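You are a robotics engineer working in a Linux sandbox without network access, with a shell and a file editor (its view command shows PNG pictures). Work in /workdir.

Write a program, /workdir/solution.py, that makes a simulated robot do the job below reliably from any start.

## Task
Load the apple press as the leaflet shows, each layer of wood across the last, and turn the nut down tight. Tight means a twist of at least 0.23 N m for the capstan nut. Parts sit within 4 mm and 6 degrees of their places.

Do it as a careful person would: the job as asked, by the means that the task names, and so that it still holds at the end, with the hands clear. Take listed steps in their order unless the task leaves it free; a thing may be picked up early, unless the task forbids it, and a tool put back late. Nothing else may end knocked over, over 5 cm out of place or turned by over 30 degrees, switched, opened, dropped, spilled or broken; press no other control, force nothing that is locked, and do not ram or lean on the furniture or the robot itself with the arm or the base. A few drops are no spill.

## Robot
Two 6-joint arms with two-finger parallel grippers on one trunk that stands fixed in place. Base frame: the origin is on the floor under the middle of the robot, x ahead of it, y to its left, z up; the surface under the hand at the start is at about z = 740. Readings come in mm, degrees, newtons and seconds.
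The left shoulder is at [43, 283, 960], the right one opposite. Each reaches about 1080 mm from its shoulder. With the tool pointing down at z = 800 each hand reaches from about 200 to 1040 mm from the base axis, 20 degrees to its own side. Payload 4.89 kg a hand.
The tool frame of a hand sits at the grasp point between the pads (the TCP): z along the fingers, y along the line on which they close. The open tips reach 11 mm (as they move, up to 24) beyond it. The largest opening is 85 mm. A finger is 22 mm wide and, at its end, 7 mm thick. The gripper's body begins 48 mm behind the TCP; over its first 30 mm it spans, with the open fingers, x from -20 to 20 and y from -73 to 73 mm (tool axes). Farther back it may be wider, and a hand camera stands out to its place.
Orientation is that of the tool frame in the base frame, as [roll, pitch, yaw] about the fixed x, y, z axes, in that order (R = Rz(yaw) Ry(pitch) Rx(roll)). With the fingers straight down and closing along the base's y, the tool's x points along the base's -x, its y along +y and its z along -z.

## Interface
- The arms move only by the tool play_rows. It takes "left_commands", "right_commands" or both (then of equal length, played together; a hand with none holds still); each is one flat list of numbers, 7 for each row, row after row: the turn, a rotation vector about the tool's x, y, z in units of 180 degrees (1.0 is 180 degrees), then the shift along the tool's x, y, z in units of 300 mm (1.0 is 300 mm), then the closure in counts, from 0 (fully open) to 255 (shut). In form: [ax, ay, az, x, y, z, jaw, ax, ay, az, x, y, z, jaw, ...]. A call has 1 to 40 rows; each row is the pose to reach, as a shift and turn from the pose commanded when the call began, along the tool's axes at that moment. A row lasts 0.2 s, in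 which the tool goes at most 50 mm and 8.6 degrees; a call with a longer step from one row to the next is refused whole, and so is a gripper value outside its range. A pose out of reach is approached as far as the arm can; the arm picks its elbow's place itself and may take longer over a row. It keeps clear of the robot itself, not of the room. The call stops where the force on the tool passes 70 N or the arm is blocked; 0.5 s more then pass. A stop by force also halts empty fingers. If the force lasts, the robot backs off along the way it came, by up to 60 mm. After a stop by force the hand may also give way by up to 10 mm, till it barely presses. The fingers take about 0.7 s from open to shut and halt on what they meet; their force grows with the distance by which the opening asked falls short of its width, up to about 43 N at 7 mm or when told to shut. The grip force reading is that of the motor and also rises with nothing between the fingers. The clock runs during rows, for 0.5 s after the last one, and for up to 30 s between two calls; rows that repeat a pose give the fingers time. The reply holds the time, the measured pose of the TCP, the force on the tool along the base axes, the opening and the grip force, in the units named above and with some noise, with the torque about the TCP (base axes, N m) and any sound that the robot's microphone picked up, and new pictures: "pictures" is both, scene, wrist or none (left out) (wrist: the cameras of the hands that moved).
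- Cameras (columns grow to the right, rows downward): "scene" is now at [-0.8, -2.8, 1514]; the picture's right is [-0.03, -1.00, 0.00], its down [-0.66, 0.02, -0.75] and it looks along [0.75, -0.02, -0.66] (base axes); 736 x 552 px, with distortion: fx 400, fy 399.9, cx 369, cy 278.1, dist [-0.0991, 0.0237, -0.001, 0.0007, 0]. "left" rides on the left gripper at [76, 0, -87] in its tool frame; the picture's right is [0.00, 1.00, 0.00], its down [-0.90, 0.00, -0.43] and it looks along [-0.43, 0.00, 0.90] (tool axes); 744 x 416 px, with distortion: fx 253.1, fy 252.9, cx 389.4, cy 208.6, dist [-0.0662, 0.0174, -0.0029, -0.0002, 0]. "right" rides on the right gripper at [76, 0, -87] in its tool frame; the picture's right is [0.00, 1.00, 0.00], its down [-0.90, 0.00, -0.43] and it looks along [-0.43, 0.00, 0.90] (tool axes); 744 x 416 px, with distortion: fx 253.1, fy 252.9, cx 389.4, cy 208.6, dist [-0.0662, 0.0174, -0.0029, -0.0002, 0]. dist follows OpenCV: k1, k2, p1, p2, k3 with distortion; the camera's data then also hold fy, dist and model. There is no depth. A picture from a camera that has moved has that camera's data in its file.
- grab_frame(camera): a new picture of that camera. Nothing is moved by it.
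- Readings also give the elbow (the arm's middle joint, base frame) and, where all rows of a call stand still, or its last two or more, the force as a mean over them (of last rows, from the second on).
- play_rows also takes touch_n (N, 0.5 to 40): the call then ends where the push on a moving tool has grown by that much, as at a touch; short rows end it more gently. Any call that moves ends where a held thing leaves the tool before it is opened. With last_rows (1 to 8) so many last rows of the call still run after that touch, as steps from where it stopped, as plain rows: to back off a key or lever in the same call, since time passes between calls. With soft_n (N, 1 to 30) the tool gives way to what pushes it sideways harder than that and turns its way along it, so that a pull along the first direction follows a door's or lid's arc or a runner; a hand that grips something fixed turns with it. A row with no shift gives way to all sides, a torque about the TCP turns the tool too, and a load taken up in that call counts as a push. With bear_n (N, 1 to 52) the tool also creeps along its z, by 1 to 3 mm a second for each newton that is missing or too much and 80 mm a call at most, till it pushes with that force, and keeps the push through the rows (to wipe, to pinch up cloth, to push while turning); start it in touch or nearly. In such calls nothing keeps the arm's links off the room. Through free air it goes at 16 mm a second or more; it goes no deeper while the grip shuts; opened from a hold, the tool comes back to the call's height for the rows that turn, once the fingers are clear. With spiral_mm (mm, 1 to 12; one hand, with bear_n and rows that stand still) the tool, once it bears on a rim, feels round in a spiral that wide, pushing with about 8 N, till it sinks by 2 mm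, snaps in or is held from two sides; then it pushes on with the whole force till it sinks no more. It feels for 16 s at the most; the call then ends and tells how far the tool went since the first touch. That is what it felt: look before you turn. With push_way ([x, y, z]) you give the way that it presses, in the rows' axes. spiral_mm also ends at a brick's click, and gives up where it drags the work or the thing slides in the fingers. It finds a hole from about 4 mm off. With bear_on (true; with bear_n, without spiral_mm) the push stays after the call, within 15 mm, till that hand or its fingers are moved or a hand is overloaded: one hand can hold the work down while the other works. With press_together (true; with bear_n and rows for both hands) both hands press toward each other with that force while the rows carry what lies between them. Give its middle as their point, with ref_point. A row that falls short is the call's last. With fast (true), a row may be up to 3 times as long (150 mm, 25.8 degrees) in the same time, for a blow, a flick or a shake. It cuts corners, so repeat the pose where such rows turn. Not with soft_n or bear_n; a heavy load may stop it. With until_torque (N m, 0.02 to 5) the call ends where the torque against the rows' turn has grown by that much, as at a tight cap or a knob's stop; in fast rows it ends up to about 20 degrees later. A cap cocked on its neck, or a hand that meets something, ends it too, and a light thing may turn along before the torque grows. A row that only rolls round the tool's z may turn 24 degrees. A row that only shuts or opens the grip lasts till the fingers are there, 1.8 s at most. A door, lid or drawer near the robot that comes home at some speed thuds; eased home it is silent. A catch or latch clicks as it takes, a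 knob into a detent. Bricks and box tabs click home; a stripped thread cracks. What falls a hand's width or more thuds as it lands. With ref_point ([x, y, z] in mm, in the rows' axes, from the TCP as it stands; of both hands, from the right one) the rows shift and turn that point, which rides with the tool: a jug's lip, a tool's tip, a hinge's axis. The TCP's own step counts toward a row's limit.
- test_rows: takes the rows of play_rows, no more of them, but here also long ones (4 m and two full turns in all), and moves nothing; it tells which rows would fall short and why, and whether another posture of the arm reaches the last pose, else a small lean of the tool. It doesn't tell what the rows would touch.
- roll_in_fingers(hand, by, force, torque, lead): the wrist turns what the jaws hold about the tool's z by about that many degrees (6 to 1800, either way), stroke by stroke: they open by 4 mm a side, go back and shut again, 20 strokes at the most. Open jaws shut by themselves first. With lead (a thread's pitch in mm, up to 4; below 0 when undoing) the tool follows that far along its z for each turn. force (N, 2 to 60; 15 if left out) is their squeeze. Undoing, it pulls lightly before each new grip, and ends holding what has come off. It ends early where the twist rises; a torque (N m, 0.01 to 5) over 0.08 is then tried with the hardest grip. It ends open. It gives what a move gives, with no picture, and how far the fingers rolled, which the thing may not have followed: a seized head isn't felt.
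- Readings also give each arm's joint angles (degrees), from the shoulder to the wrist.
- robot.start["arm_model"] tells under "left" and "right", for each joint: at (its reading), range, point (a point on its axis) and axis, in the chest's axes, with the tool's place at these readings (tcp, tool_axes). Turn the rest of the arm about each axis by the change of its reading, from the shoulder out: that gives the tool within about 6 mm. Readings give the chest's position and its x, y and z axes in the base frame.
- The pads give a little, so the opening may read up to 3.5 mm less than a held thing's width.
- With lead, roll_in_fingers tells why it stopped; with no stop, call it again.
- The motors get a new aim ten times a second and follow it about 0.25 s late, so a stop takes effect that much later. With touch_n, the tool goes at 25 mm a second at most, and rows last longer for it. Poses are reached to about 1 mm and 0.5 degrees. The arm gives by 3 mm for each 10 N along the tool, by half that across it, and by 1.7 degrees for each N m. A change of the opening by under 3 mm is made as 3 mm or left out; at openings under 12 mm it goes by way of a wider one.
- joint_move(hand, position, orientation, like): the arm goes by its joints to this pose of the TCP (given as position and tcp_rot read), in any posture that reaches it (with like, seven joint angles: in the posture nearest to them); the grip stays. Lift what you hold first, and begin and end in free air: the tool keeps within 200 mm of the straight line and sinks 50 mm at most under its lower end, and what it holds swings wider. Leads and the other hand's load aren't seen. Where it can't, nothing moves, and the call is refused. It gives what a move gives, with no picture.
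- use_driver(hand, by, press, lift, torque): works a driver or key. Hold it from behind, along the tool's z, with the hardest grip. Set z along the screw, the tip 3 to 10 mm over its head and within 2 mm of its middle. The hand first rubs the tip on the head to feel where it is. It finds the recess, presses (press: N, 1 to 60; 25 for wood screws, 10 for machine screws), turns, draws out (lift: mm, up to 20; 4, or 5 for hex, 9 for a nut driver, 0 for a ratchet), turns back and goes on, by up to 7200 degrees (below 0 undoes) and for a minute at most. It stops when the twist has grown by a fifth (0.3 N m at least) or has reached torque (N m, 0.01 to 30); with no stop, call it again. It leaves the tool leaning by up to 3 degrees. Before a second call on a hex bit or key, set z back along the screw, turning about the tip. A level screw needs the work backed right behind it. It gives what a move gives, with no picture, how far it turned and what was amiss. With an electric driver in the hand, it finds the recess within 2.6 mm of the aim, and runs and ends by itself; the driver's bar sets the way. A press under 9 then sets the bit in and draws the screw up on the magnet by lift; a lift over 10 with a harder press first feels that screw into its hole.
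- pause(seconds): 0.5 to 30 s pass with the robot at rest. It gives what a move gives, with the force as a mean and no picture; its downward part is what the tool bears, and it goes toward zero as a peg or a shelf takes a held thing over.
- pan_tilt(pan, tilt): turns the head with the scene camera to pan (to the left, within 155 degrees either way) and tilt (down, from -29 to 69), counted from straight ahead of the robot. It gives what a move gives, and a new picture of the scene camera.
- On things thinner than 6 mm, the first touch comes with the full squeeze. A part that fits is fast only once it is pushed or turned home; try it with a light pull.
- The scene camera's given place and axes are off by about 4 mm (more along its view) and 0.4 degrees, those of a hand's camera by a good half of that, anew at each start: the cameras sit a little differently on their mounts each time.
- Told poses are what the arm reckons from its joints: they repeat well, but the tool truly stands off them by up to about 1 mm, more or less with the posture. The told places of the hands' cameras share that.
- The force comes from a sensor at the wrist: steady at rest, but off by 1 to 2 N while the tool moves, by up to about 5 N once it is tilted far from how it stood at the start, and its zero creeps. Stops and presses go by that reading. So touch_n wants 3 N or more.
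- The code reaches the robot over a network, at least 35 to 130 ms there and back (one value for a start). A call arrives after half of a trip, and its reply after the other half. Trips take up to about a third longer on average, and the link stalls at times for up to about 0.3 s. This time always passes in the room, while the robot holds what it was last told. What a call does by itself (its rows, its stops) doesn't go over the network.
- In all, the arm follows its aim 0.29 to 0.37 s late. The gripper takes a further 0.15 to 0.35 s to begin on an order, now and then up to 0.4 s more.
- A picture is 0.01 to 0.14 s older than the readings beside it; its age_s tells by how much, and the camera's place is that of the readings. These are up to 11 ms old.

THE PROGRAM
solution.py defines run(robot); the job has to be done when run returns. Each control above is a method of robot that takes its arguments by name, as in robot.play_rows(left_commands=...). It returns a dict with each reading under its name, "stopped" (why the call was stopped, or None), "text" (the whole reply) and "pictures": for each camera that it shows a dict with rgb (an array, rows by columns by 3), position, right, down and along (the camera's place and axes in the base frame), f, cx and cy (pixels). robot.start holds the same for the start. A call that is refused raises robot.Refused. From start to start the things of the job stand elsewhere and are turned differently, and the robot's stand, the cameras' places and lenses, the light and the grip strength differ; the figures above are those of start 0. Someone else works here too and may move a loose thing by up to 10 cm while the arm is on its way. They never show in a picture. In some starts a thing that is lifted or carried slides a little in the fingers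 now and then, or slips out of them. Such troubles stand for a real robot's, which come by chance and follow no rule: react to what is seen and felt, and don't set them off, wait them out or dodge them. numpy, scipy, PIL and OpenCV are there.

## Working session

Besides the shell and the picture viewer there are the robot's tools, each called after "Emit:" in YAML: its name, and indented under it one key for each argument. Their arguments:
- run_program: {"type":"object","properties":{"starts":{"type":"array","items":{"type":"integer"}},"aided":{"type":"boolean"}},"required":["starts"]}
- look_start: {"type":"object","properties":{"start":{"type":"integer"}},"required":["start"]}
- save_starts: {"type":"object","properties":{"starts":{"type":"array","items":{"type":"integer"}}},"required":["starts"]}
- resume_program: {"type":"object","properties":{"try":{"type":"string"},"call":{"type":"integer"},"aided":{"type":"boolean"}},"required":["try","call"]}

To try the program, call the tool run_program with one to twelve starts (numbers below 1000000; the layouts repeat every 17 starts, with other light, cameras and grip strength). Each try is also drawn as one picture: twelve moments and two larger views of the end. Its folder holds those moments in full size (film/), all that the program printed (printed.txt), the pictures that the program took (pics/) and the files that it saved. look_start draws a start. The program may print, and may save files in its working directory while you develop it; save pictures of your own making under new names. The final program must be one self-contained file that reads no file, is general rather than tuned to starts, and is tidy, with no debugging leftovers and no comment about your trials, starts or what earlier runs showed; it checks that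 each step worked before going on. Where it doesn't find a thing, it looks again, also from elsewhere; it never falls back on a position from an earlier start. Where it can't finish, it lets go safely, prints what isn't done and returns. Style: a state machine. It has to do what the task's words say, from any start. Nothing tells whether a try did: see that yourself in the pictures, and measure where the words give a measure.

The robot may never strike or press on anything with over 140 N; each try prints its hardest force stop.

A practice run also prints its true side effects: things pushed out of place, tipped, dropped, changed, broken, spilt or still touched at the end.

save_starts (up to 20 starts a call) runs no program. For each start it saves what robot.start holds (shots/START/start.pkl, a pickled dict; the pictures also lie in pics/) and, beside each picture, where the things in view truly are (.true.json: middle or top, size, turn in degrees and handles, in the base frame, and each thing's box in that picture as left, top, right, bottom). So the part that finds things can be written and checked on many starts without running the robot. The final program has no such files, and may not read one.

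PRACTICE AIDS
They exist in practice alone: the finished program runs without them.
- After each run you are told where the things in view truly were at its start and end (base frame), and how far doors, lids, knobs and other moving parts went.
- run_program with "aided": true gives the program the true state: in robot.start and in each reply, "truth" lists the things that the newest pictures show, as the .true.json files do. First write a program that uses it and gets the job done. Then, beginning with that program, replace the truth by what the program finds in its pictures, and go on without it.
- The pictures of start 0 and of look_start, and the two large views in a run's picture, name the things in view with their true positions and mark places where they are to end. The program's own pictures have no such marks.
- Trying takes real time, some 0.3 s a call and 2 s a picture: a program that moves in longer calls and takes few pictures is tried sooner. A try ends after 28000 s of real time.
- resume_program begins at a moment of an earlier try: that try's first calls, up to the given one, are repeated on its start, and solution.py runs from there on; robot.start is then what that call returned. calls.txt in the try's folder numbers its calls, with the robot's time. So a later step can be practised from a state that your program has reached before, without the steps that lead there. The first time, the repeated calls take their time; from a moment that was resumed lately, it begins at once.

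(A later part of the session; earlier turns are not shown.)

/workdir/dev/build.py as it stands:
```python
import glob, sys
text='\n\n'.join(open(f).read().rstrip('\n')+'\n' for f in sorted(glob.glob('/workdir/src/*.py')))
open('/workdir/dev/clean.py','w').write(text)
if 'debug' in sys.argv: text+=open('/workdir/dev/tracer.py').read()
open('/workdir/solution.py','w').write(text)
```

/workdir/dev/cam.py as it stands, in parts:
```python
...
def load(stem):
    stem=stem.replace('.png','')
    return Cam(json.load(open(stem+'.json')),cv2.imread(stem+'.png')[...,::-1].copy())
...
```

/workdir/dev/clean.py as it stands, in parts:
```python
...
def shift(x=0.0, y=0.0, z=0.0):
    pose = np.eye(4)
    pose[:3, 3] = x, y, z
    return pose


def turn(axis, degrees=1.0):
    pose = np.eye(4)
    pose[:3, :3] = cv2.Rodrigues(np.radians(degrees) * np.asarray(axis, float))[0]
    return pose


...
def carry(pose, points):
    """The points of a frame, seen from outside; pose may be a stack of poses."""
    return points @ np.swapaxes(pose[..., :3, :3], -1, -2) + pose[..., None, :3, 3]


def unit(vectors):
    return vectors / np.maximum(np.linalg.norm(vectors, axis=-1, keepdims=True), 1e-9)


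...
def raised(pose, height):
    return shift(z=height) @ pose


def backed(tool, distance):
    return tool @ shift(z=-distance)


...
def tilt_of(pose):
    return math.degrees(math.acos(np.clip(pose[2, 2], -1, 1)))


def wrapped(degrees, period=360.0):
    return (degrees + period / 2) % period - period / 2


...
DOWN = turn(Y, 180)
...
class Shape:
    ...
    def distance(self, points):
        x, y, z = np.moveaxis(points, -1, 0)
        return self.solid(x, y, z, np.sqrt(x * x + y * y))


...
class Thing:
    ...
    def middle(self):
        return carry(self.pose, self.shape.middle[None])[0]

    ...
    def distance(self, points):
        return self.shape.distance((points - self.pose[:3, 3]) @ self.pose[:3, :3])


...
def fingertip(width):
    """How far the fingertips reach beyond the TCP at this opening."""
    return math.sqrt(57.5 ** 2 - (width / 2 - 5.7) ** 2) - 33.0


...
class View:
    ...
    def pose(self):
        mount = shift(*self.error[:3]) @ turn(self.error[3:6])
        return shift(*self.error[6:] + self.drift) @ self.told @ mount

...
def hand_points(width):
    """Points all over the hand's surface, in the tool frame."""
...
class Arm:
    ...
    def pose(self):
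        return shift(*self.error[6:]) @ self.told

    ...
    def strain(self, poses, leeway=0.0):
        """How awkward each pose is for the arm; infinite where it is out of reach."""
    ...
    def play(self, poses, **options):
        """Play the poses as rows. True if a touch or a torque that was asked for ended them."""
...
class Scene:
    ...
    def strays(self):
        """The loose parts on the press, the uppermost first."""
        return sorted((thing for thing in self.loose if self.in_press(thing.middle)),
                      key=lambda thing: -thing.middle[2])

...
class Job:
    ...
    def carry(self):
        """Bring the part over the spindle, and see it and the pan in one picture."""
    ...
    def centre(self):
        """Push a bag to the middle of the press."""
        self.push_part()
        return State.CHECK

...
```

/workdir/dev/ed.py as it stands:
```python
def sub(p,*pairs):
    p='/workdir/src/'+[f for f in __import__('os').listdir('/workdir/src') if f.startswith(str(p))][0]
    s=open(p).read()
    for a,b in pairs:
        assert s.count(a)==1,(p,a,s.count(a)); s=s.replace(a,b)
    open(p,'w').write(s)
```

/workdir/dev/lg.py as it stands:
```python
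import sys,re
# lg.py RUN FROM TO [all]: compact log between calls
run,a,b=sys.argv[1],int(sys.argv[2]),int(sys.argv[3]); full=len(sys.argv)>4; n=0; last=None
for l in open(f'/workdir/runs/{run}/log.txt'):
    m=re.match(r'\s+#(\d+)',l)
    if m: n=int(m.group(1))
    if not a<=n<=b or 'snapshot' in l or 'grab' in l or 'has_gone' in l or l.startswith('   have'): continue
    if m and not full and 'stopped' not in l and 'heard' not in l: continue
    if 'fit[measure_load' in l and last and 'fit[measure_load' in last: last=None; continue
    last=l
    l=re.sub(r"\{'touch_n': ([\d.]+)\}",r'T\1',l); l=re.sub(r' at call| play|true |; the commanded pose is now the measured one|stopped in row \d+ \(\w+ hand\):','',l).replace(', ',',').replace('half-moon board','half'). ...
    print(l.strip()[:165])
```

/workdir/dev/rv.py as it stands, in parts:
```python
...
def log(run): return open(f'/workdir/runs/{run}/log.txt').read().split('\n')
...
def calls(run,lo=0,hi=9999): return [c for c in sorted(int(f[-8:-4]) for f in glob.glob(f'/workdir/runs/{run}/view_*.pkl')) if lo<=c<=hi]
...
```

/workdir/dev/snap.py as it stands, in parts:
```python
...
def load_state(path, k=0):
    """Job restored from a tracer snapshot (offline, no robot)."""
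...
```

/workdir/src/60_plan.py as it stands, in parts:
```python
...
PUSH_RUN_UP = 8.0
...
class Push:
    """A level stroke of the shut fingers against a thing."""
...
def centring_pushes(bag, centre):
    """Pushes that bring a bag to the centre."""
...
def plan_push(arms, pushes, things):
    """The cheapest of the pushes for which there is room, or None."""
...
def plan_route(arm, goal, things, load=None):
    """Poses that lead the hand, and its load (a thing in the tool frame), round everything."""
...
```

```bash
cd /workdir; cat w/t17.py; cat w/t18.py; python3 dev/lg.py 019_start47 55 110 | cut -c1-220 | head -90
```

```text
import sys; sys.path.insert(0,'/workdir/dev')
from snap import *
J=load_state('runs/019_start47/state_0096_CHOOSE.pkl'); s=J.scene; bag=s.strays[0]
print(bag.middle-s.pan.middle, s.pan.middle, J.attempts)
for p in centring_pushes(bag,s.pan.middle):
    for a in J.arms:
        st=a.posture(p.start)
        g=gaps_along(a,[raised(p.start,z) for z in (0,20,45,70)],hand_points(0),s.things)
        print(a.side,p.start[:3,3].round(),round(180-tilt_of(p.start)),'stretch',st[0].round(),a.posture(raised(p.start,70))[0].round(),'roll',st[1].round(),'gap',g.min().round(1),(['table']+[t.shape.name for t in s.things])[g.argmin()])
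a=J.arms[1]
for pos,rot in (((780.8,-95.4,989.3),(180,0,9.9)),((753.5,-62.9,987.7),(180,0,12.8)),((715.5,-66.3,984.3),(180,0,13.3))):
    P=shift(*pos); P[:3,:3]=Rotation.from_euler('xyz',rot,True).as_matrix(); print(a.posture(P)[:2])
st=pickle.load(open('shots/0/start.pkl','rb')); print(st['arm_model']['right']['range'],st['arm_model']['right']['at'],st['arm_model']['left']['range'])
P=shift(*st['right_position']); P[:3,:3]=Rotation.from_euler('xyz',st['right_tcp_rot'],True).as_matrix(); print(a.posture(P)[:2])
import sys; sys.path.insert(0,'/workdir/dev')
from rv import *
def truth_after(run,c):
    c=calls(run,c+1)[0]; return pickle.load(open(f'/workdir/runs/{run}/view_{c:04d}.pkl','rb'))['truth']
for run in sys.argv[1:]:
    L=log(run); last=None; out=[]; push=None; state=None
    for l in L:
        m=re.match(r'\s+#(\d+) t\d+ play.*? [lr] (\[.*?\])',l)
        if m: last=np.array(eval(m.group(2)))
        m=re.match(r'\s+push bag \w+ cost \S+ (\[.*?\]) -> (\[.*?\])',l)
        if m: push=np.array(eval(m.group(1)))
        m=re.match(r'== (\w+) at call (\d+)',l)
        if not m: continue
        if m.group(1)=='RELEASE': tool=last
        if m.group(1)=='CHECK':
            T=truth_after(run,int(m.group(2))); pan=[t for t in T if 'pan' in t['name']][0]['centre']
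            if any('cage' in t['name'] and 'board' not in t['name'] and math.dist(t['centre'][:2],pan[:2])<20 for t in T): break
            b=max([t for t in T if 'bag' in t['name']],key=lambda t:t['centre'][2])
            u=unit(((push if state=='CENTRE' else tool)-pan)[:2]); d=np.subtract(b['centre'],pan)[:2]
            out.append('%s z%d out %.1f lat %.1f yaw %d t%d'%(state[:3],b['centre'][2],d@u,u[0]*d[1]-u[1]*d[0],b['yaw'],b['tilt']))
        state=m.group(1)
    print(run,' | '.join(out))
fit[measure] bag n1 m0.66 moved [2.1,-0.1,0.7] [754.9,187.9,750.0] yaw 29.8 tilt 0.4 | ERR [1.9,0.0,0.5] dyaw 0.0 tilt 0
fit[measure] bag n1 m0.64 moved [0.1,-0.0,0.0] [754.9,187.9,750.0] yaw 29.9 tilt 0.0 | ERR [2.0,-0.1,0.5] dyaw 0.0 tilt 0
== GRASP 56
== CARRY 61
fit[load] bag n1 m0.61 moved [1.1,0.8,-0.3] [748.7,16.9,978.0] yaw -32.6 tilt 11.5 | ERR [1.1,-0.2,0.1] dyaw 0.0 tilt 11
fit[load] bag n1 m0.59 moved [1.0,0.9,-0.3] [748.6,16.8,978.0] yaw -34.4 tilt 11.7 | ERR [1.0,-0.2,0.1] dyaw 0.0 tilt 11
fit[load] bag n1 m0.59 moved [-0.3,0.2,-0.1] [831.5,-26.7,979.1] yaw -32.9 tilt 11.6 | ERR [1.1,0.3,0.3] dyaw 0.0 tilt 11
fit[fp] pan n1 m0.70 moved [1.8,0.4,0.0] [833.7,-29.2,740.0] yaw -0.0 tilt 0.0 | ERR [-0.3,-0.2,-0.0] dyaw 0.0 tilt 0
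== LOWER 66
== RELEASE 71
== CHECK 74
fit[fp] pan n1 m0.77 moved [1.8,-0.5,0.0] [835.5,-29.7,740.0] yaw -0.0 tilt 0.0 | ERR [1.5,-0.7,0.0] dyaw 0.0 tilt 0
fit[measure] bag n1 m0.63 moved [-3.4,4.8,-0.1] [831.5,-21.8,812.9] yaw -34.1 tilt 0.1 | ERR [1.5,-0.8,0.4] dyaw 0.0 tilt 0
== CHOOSE 76
push bag left cost -2.1 [793.2,55.0,849.0] -> [800.7,39.8,849.0] lean 18
== CENTRE 76
== CHECK 82
fit[fp] pan n1 m0.77 moved [-0.5,-0.1,0.0] [835.0,-29.9,740.0] yaw -0.0 tilt 0.0 | ERR [1.0,-0.9,0.0] dyaw 0.0 tilt 0
fit[measure] bag n1 m0.37 moved [-5.2,-7.3,-0.1] [829.7,-37.0,812.9] yaw -25.6 tilt 0.5 | ERR [5.6,2.2,0.4] dyaw 0.0 tilt 0
fit[fp] pan n1 m0.77 moved [-0.0,0.0,0.0] [835.0,-29.9,740.0] yaw -0.0 tilt 0.0 | ERR [1.0,-0.9,0.0] dyaw 0.0 tilt 0
fit[fp] pan n1 m0.67 moved [0.5,3.3,-0.0] [835.5,-26.6,740.0] yaw -0.0 tilt 0.0 | ERR [1.5,2.4,-0.0] dyaw 0.0 tilt 0
fit[measure] bag n2 m0.60 moved [-9.3,-9.3,-0.6] [825.5,-37.2,812.4] yaw -17.1 tilt 0.8 | ERR [1.7,1.8,-0.1] dyaw 0.0 tilt 0
== CHOOSE 87
push bag right cost 0.3 [763.3,-96.0,848.5] -> [778.6,-81.6,848.5] lean 18
== CENTRE 87
== CHECK 94
fit[fp] pan n1 m0.77 moved [-3.4,-1.3,-0.0] [831.8,-29.5,740.0] yaw -0.0 tilt 0.0 | ERR [-2.2,-0.5,-0.0] dyaw 0.0 tilt 0
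fit[measure] bag n1 m0.62 moved [3.8,2.6,-0.4] [835.1,-26.9,812.6] yaw -16.2 tilt 0.8 | ERR [-1.7,0.0,0.1] dyaw 0.0 tilt 0
== CHOOSE 96
** SETBACK no way is found to take the bag
== RECOVER 96
== SEARCH 96
fit[fp] pan n1 m0.76 moved [-0.6,0.8,-0.0] [831.3,-28.7,740.0] yaw -0.0 tilt 0.0 | ERR [-2.7,0.2,-0.0] dyaw 0.0 tilt 0
fit[fp] pan n1 m0.78 moved [0.6,0.0,-0.0] [832.5,-29.5,740.0] yaw -0.0 tilt 0.0 | ERR [-1.5,-0.5,-0.0] dyaw 0.0 tilt 0
fit[fp] pan n1 m0.74 moved [1.1,1.7,0.0] [832.9,-27.8,740.0] yaw -0.0 tilt 0.0 | ERR [-1.1,1.2,-0.0] dyaw 0.0 tilt 0
fit[find_parts] cage n2 m0.71 moved [-0.9,1.6,-0.5] [933.2,373.8,746.9] yaw 7.0 tilt 5.9 | ERR [-1.1,2.2,-0.8] dyaw 0.0 tilt 6
fit[find_parts] nut n2 m0.77 moved [-0.5,0.0,-1.0] [728.9,-250.3,748.4] yaw 90.1 tilt 0.6 | ERR [-1.2,-0.2,-1.6] dyaw 0.1 tilt 0
fit[find_parts] half n2 m0.73 moved [-1.3,1.2,-0.3] [704.4,333.5,749.7] yaw -89.8 tilt 0.4 | ERR [-2.1,1.5,-0.4] dyaw 0.2 tilt 0
fit[find_parts] half n2 m0.66 moved [-1.4,1.1,0.9] [956.4,204.4,754.0] yaw -138.0 tilt 12.9 | ERR [-1.4,0.8,0.1] dyaw 0.0 tilt 13
fit[find_parts] beam n3 m0.76 moved [-0.6,0.6,-1.2] [803.6,-250.0,748.6] yaw 90.0 tilt 0.3 | ERR [-1.3,0.1,-1.4] dyaw -0.0 tilt 0
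fit[find_parts] block n3 m0.84 moved [-0.3,0.5,-1.9] [898.2,-198.3,748.0] yaw 9.4 tilt 1.2 | ERR [-0.9,-0.1,-2.0] dyaw 0.4 tilt 0
fit[find_parts] washer n1 m0.71 moved [-1.4,-1.1,0.8] [764.7,-395.0,756.3] yaw -0.0 tilt 1.0 | ERR [-1.3,-1.0,-1.2] dyaw 0.0 tilt 0
fit[find_parts] bag n3 m0.65 moved [0.3,0.4,-0.4] [836.0,-25.7,812.2] yaw -16.0 tilt 0.1 | ERR [-1.0,1.3,-0.3] dyaw 0.0 tilt 0
mounts [[-0.09,1.43,-7.3,0.12,0.01,0.16,-0.14,0.08,-1.13],[-0.14,1.86,-1.78,0.06,-0.22,0.2,-0.54,0.3,-0.38]]
== CHOOSE 102
** SETBACK no way is found to take the bag
== RECOVER 102
== SURVEY 102
```

```bash
cd /workdir; cat src/40_search.py; cat dev/tracer.py
```

```text
# ---------------------------------------------------------------------------------------------
# Searching the table: the views are flattened into plans, and outlines are slid over them
# ---------------------------------------------------------------------------------------------

AREA = (330, -740), (1130, 740)
WIDE_AREA = (250, -800), (1350, 800)
BEYOND_DOUBT = 0.12


class Plan:
    """What the views show from above, at any height, in a rectangle of the table."""

    def __init__(self, views, low, high, cell=2.0):
        self.views, self.cell = views, cell
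        xs, ys = (np.arange(a, b, cell) for a, b in zip(low, high))
        self.cells = np.stack(np.meshgrid(xs, ys, indexing='ij'), -1)
        self.size = [fft.next_fast_len(n + 80) for n in self.cells.shape[:2]]
        self.spectrum = lru_cache(None)(lambda z: fft.fft2(self.mean(z, edge_field), self.size))

    def points(self, z):
        return np.dstack([self.cells, np.full(self.cells.shape[:2], z)])

    def mean(self, z, measure):
        """A measure of the flattened views, with most weight on those from straight above."""
        points, total, weights = self.points(z), 0, 1e-4
        for view in self.views:
            sight = view.pose[:3, 3] - points
            pixels = view.project(points)
            weight = (ndimage.minimum_filter(view.shows(pixels), 3) * view.focal[0] ** 2
                      * sight[..., 2] ** 6 / (sight ** 2).sum(-1) ** 4)
            total = total + weight * measure(sample(view.image, pixels))
            weights = weights + weight
        return total / weights

    def scores(self, lying):
        """For each cell, how well the outline fits when moved there at its best yaw, and that yaw."""
        shape = lying.shape
        points, tangents = outline(lying, lying.middle + 3000 * Z)
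        spots = (points[:, 0] + 1j * points[:, 1]) / self.cell
        ways = -np.exp(2j * np.arctan2(tangents[:, 1], tangents[:, 0]))
        levels = [points[:, 2].mean()] if lying.toppled else lying.pose[2, 3] + np.array(shape.levels)
        layers = [(self.spectrum(8 * round(z / 8)),
                   (abs(tangents[:, 2]) < 0.8) & (abs(points[:, 2] - z) < 22)) for z in levels]
        rows, columns = self.cells.shape[:2]
        best, yaws = np.full((rows, columns), -1.0), np.zeros((rows, columns))
        period = 360 if lying.toppled else shape.period or 1
        for yaw in np.arange(0, period, min(6, 120 * self.cell / shape.radius)):
            rotor, product = np.exp(1j * math.radians(yaw)), 0
            for spectrum, keep in layers:
                at, stencil = np.round(spots[keep] * rotor), np.zeros(self.size, np.complex64)
                np.add.at(stencil, (at.real.astype(int), at.imag.astype(int)), ways[keep] * rotor ** 2)
                product = product + spectrum * fft.fft2(stencil).conj() / keep.sum()
            score = fft.ifft2(product)[:rows, :columns].real
            yaws[score > best] = yaw
            best = np.maximum(best, score)
        return best, yaws

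    def fits(self, lying, spread, known):
        """The thing fitted at each free spot where its outline shows, the clearest first."""
        best, yaws = self.scores(lying)
        size = max(7, round(lying.shape.radius / self.cell / 5))
        peaks = map(tuple, np.argwhere(best == ndimage.maximum_filter(best, size)))
        for cell in sorted(peaks, key=lambda cell: -best[cell])[:300]:
            guess = Thing(lying.shape, shift(*self.cells[cell]) @ turn(Z, yaws[cell]) @ lying.pose)
            if not any(overlap(guess, thing) for thing in known):
                frame = shift(*guess.middle) @ turn(Z, yaws[cell])
                views = best_views(guess, self.views, 3)
                yield judged(fit(guess, views, known, spread, frame, tries=400), known)

    def find(self, shape, count, known, rests=((shift(z=TABLE), STANDING),), spare=20):
        """Up to count things of the shape that the views bear out, apart from the known ones.

        rests are the ways in which it may lie, each with its spread; they are tried until it is
        found beyond doubt.
        """
        fits, found = [], []
        for pose, spread in rests:
            fits += itertools.islice(self.fits(Thing(shape, pose), spread, known), count + spare)
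            found = []
            for thing in sorted(fits, key=lambda thing: -thing.match):
                if (len(found) < count and is_real(thing)
                        and not any(overlap(thing, other) for other in found + known)):
                    found.append(thing)
            if len(found) == count and found[-1].match > shape.least + BEYOND_DOUBT:
                break
        return found


def edge_field(image):
    """For each cell an edge's strength and twice its direction, as a complex number."""
    across, along = np.gradient(np.log(cv2.GaussianBlur(image, (0, 0), 0.7)), axis=(0, 1))
    edge = ((across + 1j * along) ** 2).sum(-1)
    strength = np.sqrt(abs(edge))
    return edge / (strength * (strength + 2 * EDGE_CONTRAST) + 1e-9)


def redness(image):
    return np.log(image[..., 0] * image[..., 2] / image[..., 1] ** 2)


def overlap(a, b):
    """Whether two things claim the same place."""
    if ((a.shape is SLATE) != (b.shape is SLATE) or b.shape is CLOTH
            or np.linalg.norm(a.middle - b.middle) > a.shape.radius + b.shape.radius):
        return False
    upper = a.points[a.points[:, 2] >= a.middle[2]]
    return np.mean(b.distance(upper) < 1) > 0.2 or np.mean(a.distance(b.points) < -2) > 0.15


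def judged(thing, known):
    """The thing, matched only by edges that no known thing accounts for; not at all if it floats."""
    lowest = thing.points[:, 2].min() - TABLE
    if lowest < -8 or lowest > 44 and clearance(thing.points, known, 15).min() > 14:
        return Thing(thing.shape, thing.pose)
    if thing.match < thing.shape.least - 0.1:
        return thing
    own = []
    for trace in traces_of(thing, thing.views, known, 3):
        keep = np.ones(len(trace.points), bool)
        for other in known:
            if other.shape is not CLOTH and apart(thing.pose, other.pose) < 330:
                theirs = Trace(other, trace.view, (), 0)
                gaps = trace.pixels[:, None] - theirs.pixels
                keep &= ~((abs((gaps * theirs.normals).sum(-1)) < 1.3) & ((gaps ** 2).sum(-1) < 36)
                          & (abs(trace.normals @ theirs.normals.T) > 0.97)).any(1)
        own += list(support(trace.edges(), np.zeros((len(keep), 1)), 1.0)[keep, 0])
    return Thing(thing.shape, thing.pose, sum(own) / (len(own) + 1), thing.views)


def is_real(thing):
    """Whether the match is good enough; a block, whose outline is so plain, must be pale too."""
    if thing.shape is not BLOCK or thing.match <= thing.shape.least:
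        return thing.match > thing.shape.least
    top = carry(thing.pose, np.array([(x, y, 22.0) for x in range(-40, 41, 10) for y in (-5, 5)]))
    return np.median([np.median(sample(view.image, view.project(top[None]))[..., 1])
                      / np.median(view.image[view.free > 0, 1])
                      for view in thing.views]) > 1


def find_pan(views):
    for pan in Plan(views, *AREA, cell=3).find(PAN, 1, []):
        return fit(pan, best_views(pan, views, 8), [], STANDING)
    raise Setback('the pan is not found')


def find_spout(pan, views):
    views = best_views(pan, views, 8)
    fits = [fit(Thing(SPOUT, pan.pose @ turn(Z, yaw)), views, [pan], (0.3, 0.3, 0.3, 0.1, 0.1, 3),
                tries=40) for yaw in range(0, 360, 8)]
    spout = max(fits, key=lambda spout: spout.match)
    if not is_real(spout):
        raise Setback('the spout is not found')
    return Thing(SPOUT, shift(*pan.pose[:3, 3]) @ turn(Z, yaw_of(spout.pose)), spout.match)


def find_rails(slates, views, known):
    """The two low rails that stand near a corner of one slate."""
    guesses = [Thing(RAILS, slate.pose @ turn(Z, yaw) @ shift(70, -90, 10) @ turn(Z, 90))
               for slate in slates for yaw in (0, 180)]
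    fits = [fit(guess, best_views(guess, views, 4), known, (1, 1, 0.3, 0.1, 0.1, 0.5))
            for guess in guesses]
    return sorted(fits, key=lambda rails: -rails.match)[:1]


def find_cloth(views, known):
    """The largest red patch that belongs to nothing known."""
    plan = Plan(views, *WIDE_AREA, cell=6)
    points = plan.points(TABLE + 40)
    red = (plan.mean(TABLE + 40, redness) > 0.45) & (clearance(points, known, 30) >= 30)
    patches, count = ndimage.label(ndimage.binary_closing(red, iterations=round(15 / plan.cell)))
    areas = ndimage.sum_labels(red, patches, range(1, count + 1)) * plan.cell ** 2
    if count == 0 or areas.max() < 3000:
        return []
    patch = plan.cells[patches == np.argmax(areas) + 1]
    return [Thing(CLOTH, shift(*(patch.min(0) + patch.max(0)) / 2, TABLE))]


def find_leaflet(overview, views, known):
    """The leaflet's stand: the guess of which the greatest length of outline is borne out."""
    def length(leaflet):
        traces = traces_of(leaflet, leaflet.views, known, 1)
        return leaflet.match * sum(len(trace.points) for trace in traces)
    plan = Plan([overview], *WIDE_AREA, cell=5)
    guesses = plan.find(LEAFLET, 4, known, [(shift(z=TABLE), (12, 20, 3, 0.3, 0.3, 2))], spare=100)
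    fits = [fit(guess, [overview] + best_views(guess, views, 4), known, (6, 6, 0.5, 0.1, 0.1, 1))
            for guess in guesses]
    return sorted(fits, key=length)[-1:]


# ---- development tracer (appended by dev/build.py debug; never in the final file) ----
import os as _os, pickle as _pickle, time as _time, traceback as _tb, io as _io
_log = open('log.txt', 'w', buffering=1)
_S = dict(calls=0, truth=None, fresh=False, t=0.0)
def say(*a): print(*a, file=_log)
def _r(v, n=1): return np.round(np.asarray(v, float), n).tolist()
def _pose(p): return f'{_r(p[:3, 3])} yaw {yaw_of(p):.1f} tilt {tilt_of(p):.1f}'
_NAMES = {'apple press pan': 'pan', 'slatted cage': 'cage', 'pomace bag': 'bag', 'half-moon board': 'half-moon board',
          'press block': 'block', 'cross beam': 'beam', 'iron washer': 'washer', 'capstan nut': 'nut'}
def _vs(thing):
    ts = [t for t in _S['truth'] or [] if _NAMES.get(t['name']) == thing.shape.name]
    if not ts: return ''
    c = carry(thing.pose, np.array([[0, 31.5 if thing.shape is BOARD else 0, thing.shape.height / 2]]))[0]
    t = min(ts, key=lambda t: np.linalg.norm(c - t['centre']))
    yaw = t['yaw'] + (90 if thing.shape is BLOCK else 0)
    dy = wrapped(yaw_of(thing.pose) - yaw, thing.shape.period) if thing.shape in (BOARD, BLOCK, BEAM, NUT) else 0
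    return f" | ERR {_r(c - t['centre'])} dyaw {dy:.1f} true tilt {t['tilt']}"
_MODE = open('/workdir/dev/mode.txt').read().split()
_dropped = set()
def _dropping(f, kw):
    """Practice of the recovery: lets each part fall once on its way to the press."""
    job = _S.get('job'); key = next(k for k in kw if 'commands' in k); rows = np.reshape(kw[key], (-1, 7))
    if 'drop' not in _MODE or not job or job.state is not State.CARRY or not job.load or len(job.scene.stack) in _dropped or len(rows) < 6 or 'touch_n' in kw:
        return f(**kw)
    _dropped.add(len(job.scene.stack))
    rnd = np.random.default_rng(int(abs(job.arm.pose[:3, 3].sum()) * 1000))
    k = int(rnd.integers(0, min(7, len(rows) - 3)) if rnd.random() < 0.7 else rnd.integers(0, len(rows) - 3))
    rows = rows[:k + 5].copy(); rows[k:, 6] = 255 * (1 - min(job.arm.width + (12 if job.load.shape in (BAG, CAGE) else 7), OPEN) / OPEN)
    f(**{**kw, key: rows.ravel().tolist()}); _S['calls'] += 1
    r = dict(f(**{key: [0, 0, 0, 0, 0, 0, 255] * 2, 'pictures': 'none'}))
    r['stopped'] = f'TEST DROP of {job.load.shape.name} at row {k}'
    return r
class _Robot:
    def __init__(s, robot): s._r = robot; s.start = robot.start; s.Refused = robot.Refused
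    def __getattr__(s, name):
        f = getattr(s._r, name)
        def call(**kw):
            _S['calls'] += 1
            try: r = _dropping(f, kw) if name == 'play_rows' else f(**kw)
            except s.Refused as e:
                say(f"  #{_S['calls']} {name} REFUSED {e}"); raise
            if r.get('pictures') and 'truth' in r: _S['truth'] = r['truth']['things'] if isinstance(r['truth'], dict) else r['truth']
            for _cam, _pic in (r.get('pictures') or {}).items():
                _d = {k: (np.asarray(v).tolist() if k != 'model' else v) for k, v in _pic.items() if k != 'rgb'}
                _d['jpg'] = cv2.imencode('.jpg', _pic['rgb'][..., 2::-1], [1, 96, cv2.IMWRITE_JPEG_SAMPLING_FACTOR, cv2.IMWRITE_JPEG_SAMPLING_FACTOR_444])[1].tobytes()
                _d.update(truth=_S['truth'], camera=_cam, width=_S.get('w' + _cam, 85))
                _pickle.dump(_d, open(f"view_{_S['calls']:04d}.pkl", 'wb'))
            for _h in ('left', 'right'):
                if _h + '_grip_width' in r: _S['w' + _h] = r[_h + '_grip_width']
            side = next((h for h in ('left', 'right') if h + '_commands' in kw or kw.get('camera') == h or kw.get('hand') == h), None)
            opts = {k: v for k, v in kw.items() if 'commands' not in k and k != 'pictures'}
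            n = len(kw.get(f'{side}_commands', [])) // 7
            line = f"  #{_S['calls']} t{r.get('t', 0):.0f} {name[:4]} {n or ''} {opts or ''}"
            if side and name != 'grab_frame':
                line += f" {side[0]} {r[side + '_position']} {r[side + '_tcp_rot']} w{r[side + '_grip_width']} F{r.get(side + '_mean force', r[side + '_wrist_force'])} T{r[side + '_torque']}"
            extra = [l for l in r['text'].split('\n') if not l.startswith(('t:', 'left_', 'right_', 'chest', 'head', 'left joint', 'right joint', 'picture', 'truth', 'stops so far')) and l.strip()]
            if name != 'grab_frame' and extra: line += ' !! ' + ' / '.join(extra)[:300]
            say(line)
            return r
        return call
_fit = fit
def fit(thing, views, others, spread, *a, **k):
    out = _fit(thing, views, others, spread, *a, **k)
    import sys
    caller = sys._getframe(1).f_code.co_name
    if caller == 'find_parts' or not caller.startswith(('find', '<', 'fits')) or sys._getframe(2).f_code.co_name in ('follow_press', 'grip_nut'):
        say(f'    fit[{caller}] {thing.shape.name} n{len(views)} m{out.match:.2f} moved {_r(out.middle - thing.middle)} {_pose(out.pose)}{_vs(out)}')
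    return out
_SHAPES = {v.name: v for v in list(globals().values()) if isinstance(v, Shape)}
class _P(_pickle.Pickler):
    def persistent_id(s, o):
        if isinstance(o, Shape): return ('shape', o.name)
        if isinstance(o, View): return ('view',)
        if isinstance(o, Place): return ('place', PLACES.index(o))
        if isinstance(o, _Robot): return ('robot',)
        if isinstance(o, State): return ('state', o.name)
        if type(o).__name__ in ('Thing', 'Arm', 'Grip', 'Transfer', 'Scene', 'Push') and id(o) not in s.busy:
            return None
    def reducer_override(s, o):
        if isinstance(o, type) and o.__name__ in ('Thing', 'Arm', 'Grip', 'Transfer', 'Scene', 'Push'):
            return (str, ('class:' + o.__name__,))
        if type(o).__name__ in ('Thing', 'Arm', 'Grip', 'Transfer', 'Scene', 'Push'):
            import types
            return (types.SimpleNamespace, (), dict(vars(o), _cls=type(o).__name__))
        return NotImplemented
def _snapshot(job, state):
    with open(f"state_{_S['calls']:04d}_{state.name}.pkl", 'wb') as f:
        p = _P(f); p.busy = set(); p.dump((dict(vars(job)), state))
def _restore(path, robot):
    class U(_pickle.Unpickler):
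        def persistent_load(s, k):
            return {'shape': lambda: _SHAPES[k[1]], 'view': lambda: None, 'place': lambda: PLACES[k[1]], 'robot': lambda: robot, 'state': lambda: State[k[1]]}[k[0]]()
    fields, state = U(open(path, 'rb')).load()
    seen = {}
    def conv(o):
        if id(o) in seen: return seen[id(o)]
        if hasattr(o, '_cls'):
            new = seen[id(o)] = object.__new__(globals()[o._cls])
            for k, v in vars(o).items():
                if k != '_cls': setattr(new, k, [] if k == 'views' else conv(v))
            return new
        if isinstance(o, list): return [conv(x) for x in o]
        if isinstance(o, tuple): return tuple(conv(x) for x in o)
        if isinstance(o, dict): return {k: conv(x) for k, x in o.items()}
        return o
    return conv(fields), state
def _wrap(state):
    inner = getattr(Job, state.name.lower())
    def method(self):
        c0 = _time.process_time()
        if state is State.SCREW and 'noscrew' in _MODE: return State.FINISH
        say(f"== {state.name} at call {_S['calls']}")
        if state.name in ('CHOOSE', 'CARRY', 'CHECK', 'SCREW', 'TIGHTEN', 'RECOVER', 'SEARCH', 'APPROACH', 'SET_ASIDE', 'SURVEY'):
            try: _snapshot(self, state)
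            except Exception as e: say('snapshot failed', repr(e))
        try: out = inner(self)
        except Setback as e:
            say('** SETBACK', e); raise
        if state.name in ('SURVEY', 'SEARCH'):
            say('   mounts', [_r(a.error, 2) for a in self.arms])
            for t in self.scene.things: say(f'   have {t.shape.name} m{t.match:.2f} {_pose(t.pose)}{_vs(t)}')
        if state.name == 'CHOOSE' and out is State.APPROACH:
            t = self.transfer
            say(f'   plan {t.thing.shape.name} {t.arm.side} cost {t.cost:.1f} place {self.place and PLACES.index(self.place)} grip at {_r(t.grip.pose[:3, 3])} lean {180 - tilt_of(t.grip.pose):.0f} askew {t.grip.askew} open {t.grip.opening}')
        if state.name == 'CHOOSE' and out in (State.FREE, State.CENTRE):
            say(f'   push {self.push.thing.shape.name} {self.push.arm.side} cost {self.push.cost:.1f} {_r(self.push.start[:3, 3])} -> {_r(self.push.end[:3, 3])} lean {180 - tilt_of(self.push.start):.0f}')
        if _time.process_time() - c0 > 3: say(f'   cpu {_time.process_time() - c0:.0f} s')
        return out
    setattr(Job, state.name.lower(), method)
for _state in State:
    if _state is not State.DONE: _wrap(_state)
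def run(robot):
    robot = _Robot(robot)
    try:
        if robot.start.get('t', 0) > 0:
            path = open('/workdir/dev/resume.txt').read().strip()
            robot.start = dict(_pickle.load(open('/workdir/shots/0/start.pkl', 'rb')), **robot.start)
            if path.endswith('.py'):
                exec(open(path).read(), globals()); return _resume(robot)
            fields, state = _restore(path, robot)
            _S['calls'] = int(_os.path.basename(path).split('_')[1])
            job = _S['job'] = Job(robot); vars(job).update(fields); job.state = state
            job.run()
        else:
            _S['job'] = Job(robot); _S['job'].run()
    except Exception:
        say(_tb.format_exc()); raise
```

```bash
cd /workdir; export OMP_NUM_THREADS=1 OPENBLAS_NUM_THREADS=1; python3 w/t18.py $(ls runs | grep -E '^01[79]_') 2>&1 | cut -c1-400; python3 dev/lg.py 019_start47 76 96 all | grep -v fit | cut -c1-230
```

```text
017_start18 REL z796 out 1.8 lat 1.4 yaw -155 t0 | REL z829 out 5.1 lat 0.7 yaw -154 t0 | CEN z829 out -0.9 lat -1.1 yaw -154 t0
017_start21 REL z796 out 1.1 lat 0.9 yaw -82 t0 | REL z829 out 4.4 lat -0.8 yaw -142 t0 | CEN z829 out 0.3 lat 1.0 yaw -143 t0
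017_start25 REL z796 out 1.4 lat 0.3 yaw 149 t0 | REL z829 out 5.0 lat 2.6 yaw -32 t0 | CEN z829 out 2.8 lat 0.0 yaw -32 t0
017_start32 REL z796 out 0.0 lat 0.0 yaw -87 t0 | REL z829 out 5.9 lat -2.5 yaw -147 t0 | CEN z829 out -2.2 lat 0.4 yaw -148 t0
019_start35 REL z796 out 2.2 lat 0.0 yaw -154 t0 | CEN z796 out 1.0 lat -0.3 yaw -153 t0 | REL z829 out 2.9 lat -0.6 yaw -154 t0 | CEN z829 out -3.1 lat 0.8 yaw -154 t0 | CEN z829 out 0.0 lat 0.0 yaw -153 t0
019_start36 REL z796 out 0.9 lat 0.4 yaw -95 t0 | REL z829 out 3.1 lat -0.5 yaw 29 t0 | CEN z829 out -0.4 lat -0.9 yaw 29 t0
019_start37 REL z796 out 1.0 lat -0.0 yaw 180 t0 | REL z829 out 4.4 lat -0.9 yaw -1 t0 | CEN z829 out 0.0 lat 0.0 yaw -1 t0
019_start39 REL z796 out 1.0 lat 1.0 yaw -89 t0 | REL z829 out 10.8 lat 0.2 yaw -146 t0 | CEN z829 out -3.6 lat -0.3 yaw -146 t0 | CEN z829 out 1.4 lat 0.1 yaw -146 t0
019_start41 REL z796 out -3.1 lat 0.7 yaw -150 t0 | CEN z796 out 0.9 lat -0.5 yaw -150 t0 | REL z829 out 2.9 lat -0.8 yaw -148 t0 | CEN z829 out -3.0 lat 0.1 yaw -148 t0
019_start47 REL z796 out 2.0 lat 0.9 yaw -37 t0 | REL z829 out 8.9 lat 0.1 yaw -154 t0 | CEN z829 out -4.6 lat 13.4 yaw -137 t0 | CEN z829 out -3.6 lat 0.6 yaw -136 t0
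== CHOOSE 76
push bag left cost -2.1 [793.2,55.0,849.0] -> [800.7,39.8,849.0] lean 18
== CENTRE 76
#77 t170 7  l [793.1,54.7,920.2] [-161.8,0.0,-153.6] w0.0 F[0.0,-0.6,0.7] T[0.13,-0.01,-0.01]
#78 t171 3  l [793.1,54.7,920.0] [-161.9,0.0,-153.5] w0.0 F[0.07,-0.49,0.56] T[0.12,0.01,-0.01]
#79 t175 14 T5.0 l [793.5,55.2,850.2] [-161.9,-0.1,-153.5] w0.0 F[-0.3,-0.4,0.3] T[0.11,-0.04,-0.01]
#80 t178 9 T12 l [800.5,40.0,850.0] [-161.9,-0.1,-153.5] w0.0 F[-0.3,0.1,0.3] T[0.03,-0.03,-0.03]
#81 t179 3  l [797.8,44.6,850.3] [-161.8,0.0,-153.5] w0.0 F[-0.1,-0.6,0.3] T[0.12,-0.01,0.01]
#82 t182 10  l [798.0,44.8,974.0] [-161.8,0.0,-153.5] w0.0 F[-0.1,-0.5,-0.2] T[0.09,-0.05,-0.02]
== CHECK 82
#83 t184 7  l [820.3,9.3,1023.0] [-165.3,-12.0,-120.1] w85.0 F[-0.3,-0.1,0.2] T[0.05,-0.03,-0.02]
#85 t189 21  l [815.1,-1.3,1025.5] [169.3,8.9,84.2] w85.0 F[0.4,-0.3,0.2] T[0.07,0.06,-0.03]
#86 t192 7  l [813.8,-4.7,1025.9] [165.0,0.1,40.2] w85.0 F[0.0,-0.5,0.3] T[0.12,-0.01,0.0]
== CHOOSE 87
push bag right cost 0.3 [763.3,-96.0,848.5] -> [778.6,-81.6,848.5] lean 18
== CENTRE 87
#88 t197 21  l [399.0,559.6,1151.1] [-180.0,0.0,-179.8] w85.0 F[0.1,-0.2,0.7] T[0.05,-0.01,-0.03]
#89 t201 16  r [764.2,-96.0,919.6] [162.1,0.2,133.3] w0.0 F[-1.5,0.5,1.0] T[-0.12,-0.18,-0.03]
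#90 t203 3  r [764.3,-96.1,919.4] [162.1,0.2,133.3] w0.0 F[-1.62,0.5,0.91] T[-0.11,-0.18,-0.03]
#91 t207 15 T5.0 r [763.8,-96.2,848.9] [161.8,-0.2,133.3] w0.0 F[-1.1,1.0,1.3] T[-0.2,-0.11,-0.02]
#92 t210 11 T12 r [778.9,-81.8,849.0] [162.1,0.2,133.3] w0.0 F[-3.0,-1.0,2.1] T[-0.08,-0.18,-0.02]
#93 t211 3  r [775.2,-85.7,849.0] [162.1,0.2,133.3] w0.0 F[-1.4,0.9,0.5] T[-0.14,-0.15,-0.04]
#94 t214 10  r [775.0,-85.9,973.2] [162.1,0.2,133.3] w0.0 F[-1.4,0.8,0.4] T[-0.13,-0.18,-0.05]
== CHECK 94
#95 t216 5  r [819.9,-68.2,1022.7] [165.1,-12.1,119.9] w84.6 F[-1.2,0.5,0.4] T[-0.12,-0.16,-0.02]
== CHOOSE 96
** SETBACK no way is found to take the bag
== RECOVER 96
== SEARCH 96
```

```bash
cd /workdir; export OMP_NUM_THREADS=1 OPENBLAS_NUM_THREADS=1; cat > w/t20.py <<'E'
import sys; sys.path.insert(0,'/workdir/dev')
from rv import *
def truth_after(run,c):
    c=calls(run,c+1)[0]; return pickle.load(open(f'/workdir/runs/{run}/view_{c:04d}.pkl','rb'))['truth']
for run in sys.argv[1:]:
    L=log(run); state=None; end=None; before=None
    for l in L:
        m=re.match(r"\s+#(\d+) t\d+ play.*?'touch_n': 12.*? [lr] (\[.*?\]) (\[.*?\]) w\S+ F(\[.*?\])",l)
        if m and state=='CENTRE':
            end=shift(*eval(m.group(2))); end[:3,:3]=Rotation.from_euler('xyz',eval(m.group(3)),True).as_matrix(); F=eval(m.group(4))
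        m=re.match(r'\s+push bag \w+ cost \S+ (\[.*?\]) -> (\[.*?\])',l)
        if m: a,b_=np.array(eval(m.group(1))),np.array(eval(m.group(2)))
        m=re.match(r'== (\w+) at call (\d+)',l)
        if not m: continue
        if m.group(1)=='CHECK':
            T=truth_after(run,int(m.group(2))); pan=[t for t in T if 'pan' in t['name']][0]['centre']
            if any('cage' in t['name'] and 'board' not in t['name'] and math.dist(t['centre'][:2],pan[:2])<20 for t in T): break
            b=max([t for t in T if 'bag' in t['name']],key=lambda t:t['centre'][2])
            if state=='CENTRE' and end is not None:
                tip=(end@shift(z=fingertip(0)))[:3,3]; u=unit((a-b_)[:2]); d=(tip-b['centre'])[:2]
                rel=wrapped(math.degrees(math.atan2(u[1],u[0]))-b['yaw'],60)
                mv=np.subtract(b['centre'],before['centre'])[:2]
                print(run,'z%d'%b['centre'][2],'tip-bag along %.1f lat %.1f'%(d@u,u[0]*d[1]-u[1]*d[0]),'tip-pan %.1f'%((tip-pan)[:2]@u),'tipz %.1f'%(tip[2]-b['centre'][2]),'rel %.0f'%rel,'moved %.1f planned %.1f'%(-mv@u,np.linalg.norm(a-b_)-8),'lean %.0f'%(180-tilt_of(end)),'F %.1f'%np.linalg.norm(F[:2]))
                end=None
            before=b
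        state=m.group(1)
E
python3 w/t20.py $(ls runs | grep -E '^01[679]_') 2>&1 | cut -c1-200
```

```text
Traceback (most recent call last):
  File "/workdir/w/t20.py", line 16, in <module>
    T=truth_after(run,int(m.group(2))); pan=[t for t in T if 'pan' in t['name']][0]['centre']
  File "/workdir/w/t20.py", line 4, in truth_after
    c=calls(run,c+1)[0]; return pickle.load(open(f'/workdir/runs/{run}/view_{c:04d}.pkl','rb'))['truth']
      ~~~~~~~~~~~~~~^^^
IndexError: list index out of range
```

```bash
cd /workdir; export OMP_NUM_THREADS=1 OPENBLAS_NUM_THREADS=1; python3 w/t20.py $(ls runs | grep -E '^01[79]_') 2>&1 | cut -c1-200
```

```text
017_start18 z829 tip-bag along 72.5 lat 2.3 tip-pan 71.6 tipz -4.6 rel -2 moved 6.0 planned 4.2 lean 18 F 2.2
017_start21 z829 tip-bag along 71.3 lat -0.5 tip-pan 71.6 tipz -3.1 rel 8 moved 4.1 planned 4.7 lean 18 F 2.0
017_start25 z829 tip-bag along 70.7 lat 2.4 tip-pan 73.5 tipz -2.3 rel 15 moved 2.8 planned 4.5 lean 18 F 3.4
017_start32 z829 tip-bag along 71.7 lat -2.4 tip-pan 69.5 tipz -3.6 rel -24 moved 8.6 planned 6.3 lean 18 F 1.0
019_start35 z796 tip-bag along 70.8 lat -0.9 tip-pan 71.8 tipz -3.5 rel 19 moved 1.2 planned 2.3 lean 18 F 1.4
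019_start35 z829 tip-bag along 72.3 lat -1.4 tip-pan 69.2 tipz -1.8 rel 1 moved 6.0 planned 2.6 lean 18 F 5.0
019_start35 z829 tip-bag along 72.4 lat 1.5 tip-pan 72.4 tipz -3.3 rel -5 moved 3.1 planned 3.5 lean 18 F 2.1
019_start36 z829 tip-bag along 72.3 lat 1.9 tip-pan 71.9 tipz -3.0 rel 27 moved 3.6 planned 3.8 lean 18 F 2.9
019_start37 z829 tip-bag along 71.7 lat 0.5 tip-pan 71.7 tipz -2.7 rel 10 moved 4.4 planned 3.3 lean 18 F 3.0
019_start39 z829 tip-bag along 73.2 lat -0.7 tip-pan 69.6 tipz -3.4 rel 26 moved 14.4 planned 10.3 lean 18 F 2.0
019_start39 z829 tip-bag along 69.9 lat 1.1 tip-pan 71.3 tipz -4.3 rel -22 moved 2.2 planned 3.0 lean 18 F 4.2
019_start41 z796 tip-bag along 72.6 lat 1.6 tip-pan 73.5 tipz -2.2 rel 29 moved 2.2 planned 2.4 lean 18 F 1.6
019_start41 z829 tip-bag along 72.8 lat -0.1 tip-pan 69.8 tipz -1.6 rel -0 moved 6.0 planned 4.0 lean 18 F 2.8
019_start47 z829 tip-bag along 73.7 lat -13.9 tip-pan 69.2 tipz -2.0 rel 13 moved 13.5 planned 8.9 lean 18 F 0.3
019_start47 z829 tip-bag along 72.4 lat 0.2 tip-pan 68.9 tipz -3.0 rel -1 moved 17.7 planned 13.0 lean 18 F 3.2
```

```bash
cd /workdir; export OMP_NUM_THREADS=1 OPENBLAS_NUM_THREADS=1; cp -r src w/src_v4; PYTHONPATH=dev python3 - <<'E'
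from ed import sub
sub(60,('''    """Pushes that bring a bag to the centre."""
    x, y, _ = bag.middle - centre
    side = shift(*centre[:2], bag.pose[2, 3]) @ turn(Z, math.degrees(math.atan2(y, x)))
    for (lean, radius), flip in itertools.product(((18, 70.3), (8, 72.3), (0, 74.3)), (90, 270)):
        end = backed(side @ shift(radius, 0, 13) @ turn(Y, lean) @ turn(Z, flip) @ DOWN, fingertip(0))
        yield Push(bag, shift(*(math.hypot(x, y) + PUSH_RUN_UP) * side[:3, 0]) @ end, end, -lean / 4)
''','''    """Pushes that bring a bag to the centre, or as near to it as their direction allows."""
    offset = (bag.middle - centre) * (1, 1, 0)
    heading = math.degrees(math.atan2(offset[1], offset[0]))
    for skew, lean, spin in itertools.product((0, -20, 20, -40, 40), (18, 8, 0, -8, -16),
                                              range(0, 360, 90)):
        side = shift(*bag.pose[:3, 3]) @ turn(Z, heading + skew)
        near = backed(side @ shift(76, 0, 13) @ turn(Y, lean) @ turn(Z, spin) @ DOWN, fingertip(0))
        gap = bag.distance(carry(near, hand_points(0))).min() - BAG_BULGE
        outward = side[:3, 0]
        yield Push(bag, shift(*(PUSH_RUN_UP - gap) * outward) @ near,
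                   shift(*-(gap + offset @ outward) * outward) @ near,
                   abs(offset @ side[:3, 1]) * 2 - lean / 4 + (spin % 180 == 0))
'''),
('PUSH_RUN_UP = 8.0\n','PUSH_RUN_UP, PUSH_HOVER = 8.0, 45.0\nBAG_BULGE = 1.8\n'),
('arm.strain(raised(starts, 70))','arm.strain(raised(starts, PUSH_HOVER))'),
('[raised(push.start, z) for z in (0, 20, 45, 70)]','[raised(push.start, z) for z in (0, 20, PUSH_HOVER)]'))
sub(70,('raised(start, 70), 0)','raised(start, PUSH_HOVER), 0)'))
E
python3 dev/build.py debug; cat > w/t17.py <<'E'
import sys; sys.path.insert(0,'/workdir/dev')
from snap import *
import time
for f in sys.argv[1:]:
    J=load_state(f); s=J.scene; bag=s.strays[0]
    print(f,(bag.middle-s.pan.middle).round(1), s.pan.middle.round(), J.attempts)
    z=bag.pose[2,3]
    for h in range(0,360,30):
        bag.pose=shift(*(s.pan.middle[:2]+5*np.array([math.cos(math.radians(h)),math.sin(math.radians(h))])),z)
        t=time.time(); p=plan_push(J.arms,centring_pushes(bag,s.pan.middle),s.things)
        if not p: print(h,'none'); continue
        way=unit((p.end-p.start)[:3,3]); tip=(p.end@shift(z=fingertip(0)))[:3,3]
        lean=math.degrees(math.asin(p.end[:3,2]@way))
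        try: plan_route(p.arm,raised(p.start,PUSH_HOVER),s.things); r='route'
        except Setback as e: r='NO ROUTE'
        print(h,p.arm.side,'cost %.1f'%p.cost,'skew %.0f'%wrapped(math.degrees(math.atan2(-way[1],-way[0]))-h),'lean %.0f'%lean,'r %.1f'%math.dist(tip[:2],s.pan.middle[:2]),'ydir %.1f'%abs(p.end[:3,1]@way),r,'%.1fs'%(time.time()-t))
E
python3 w/t17.py runs/019_start47/state_0096_CHOOSE.pkl runs/019_start47/state_0041_CHOOSE.pkl 2>&1 | tail -30; ls runs/019_start47/state*CHOOSE* | head -4
```

```text
runs/019_start47/state_0096_CHOOSE.pkl [  3.5   2.6 -10.9] [832. -30. 840.] 3
0 right cost 21.7 skew -40 lean -8 r 78.2 ydir 0.0 route 0.1s
30 left cost 11.4 skew 40 lean 18 r 75.4 ydir 1.0 route 0.0s
60 left cost 3.7 skew 20 lean 18 r 75.4 ydir 1.0 route 0.0s
90 left cost -0.4 skew 0 lean 18 r 75.3 ydir 1.0 route 0.0s
120 left cost -0.5 skew 0 lean 18 r 75.3 ydir 1.0 route 0.0s
150 right cost -2.5 skew 0 lean 18 r 75.3 ydir 1.0 route 0.0s
180 right cost -3.0 skew 0 lean 18 r 75.3 ydir 1.0 route 0.0s
210 right cost -3.0 skew -0 lean 18 r 75.3 ydir 1.0 route 0.0s
240 right cost -3.1 skew 0 lean 18 r 75.3 ydir 1.0 route 0.0s
270 right cost -3.1 skew 0 lean 18 r 75.3 ydir 1.0 route 0.0s
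300 right cost 0.4 skew -20 lean 18 r 75.4 ydir 1.0 route 0.0s
330 right cost 5.3 skew -40 lean 18 r 75.4 ydir 1.0 route 0.0s
Traceback (most recent call last):
  File "/workdir/w/t17.py", line 5, in <module>
    J=load_state(f); s=J.scene; bag=s.strays[0]
  File "/workdir/dev/snap.py", line 12, in load_state
    fields,state=U(open(path,'rb')).load(); seen={}
                   ~~~~^^^^^^^^^^^
FileNotFoundError: [Errno 2] No such file or directory: 'runs/019_start47/state_0041_CHOOSE.pkl'
runs/019_start47/state_0030_CHOOSE.pkl
runs/019_start47/state_0053_CHOOSE.pkl
runs/019_start47/state_0076_CHOOSE.pkl
runs/019_start47/state_0087_CHOOSE.pkl
```

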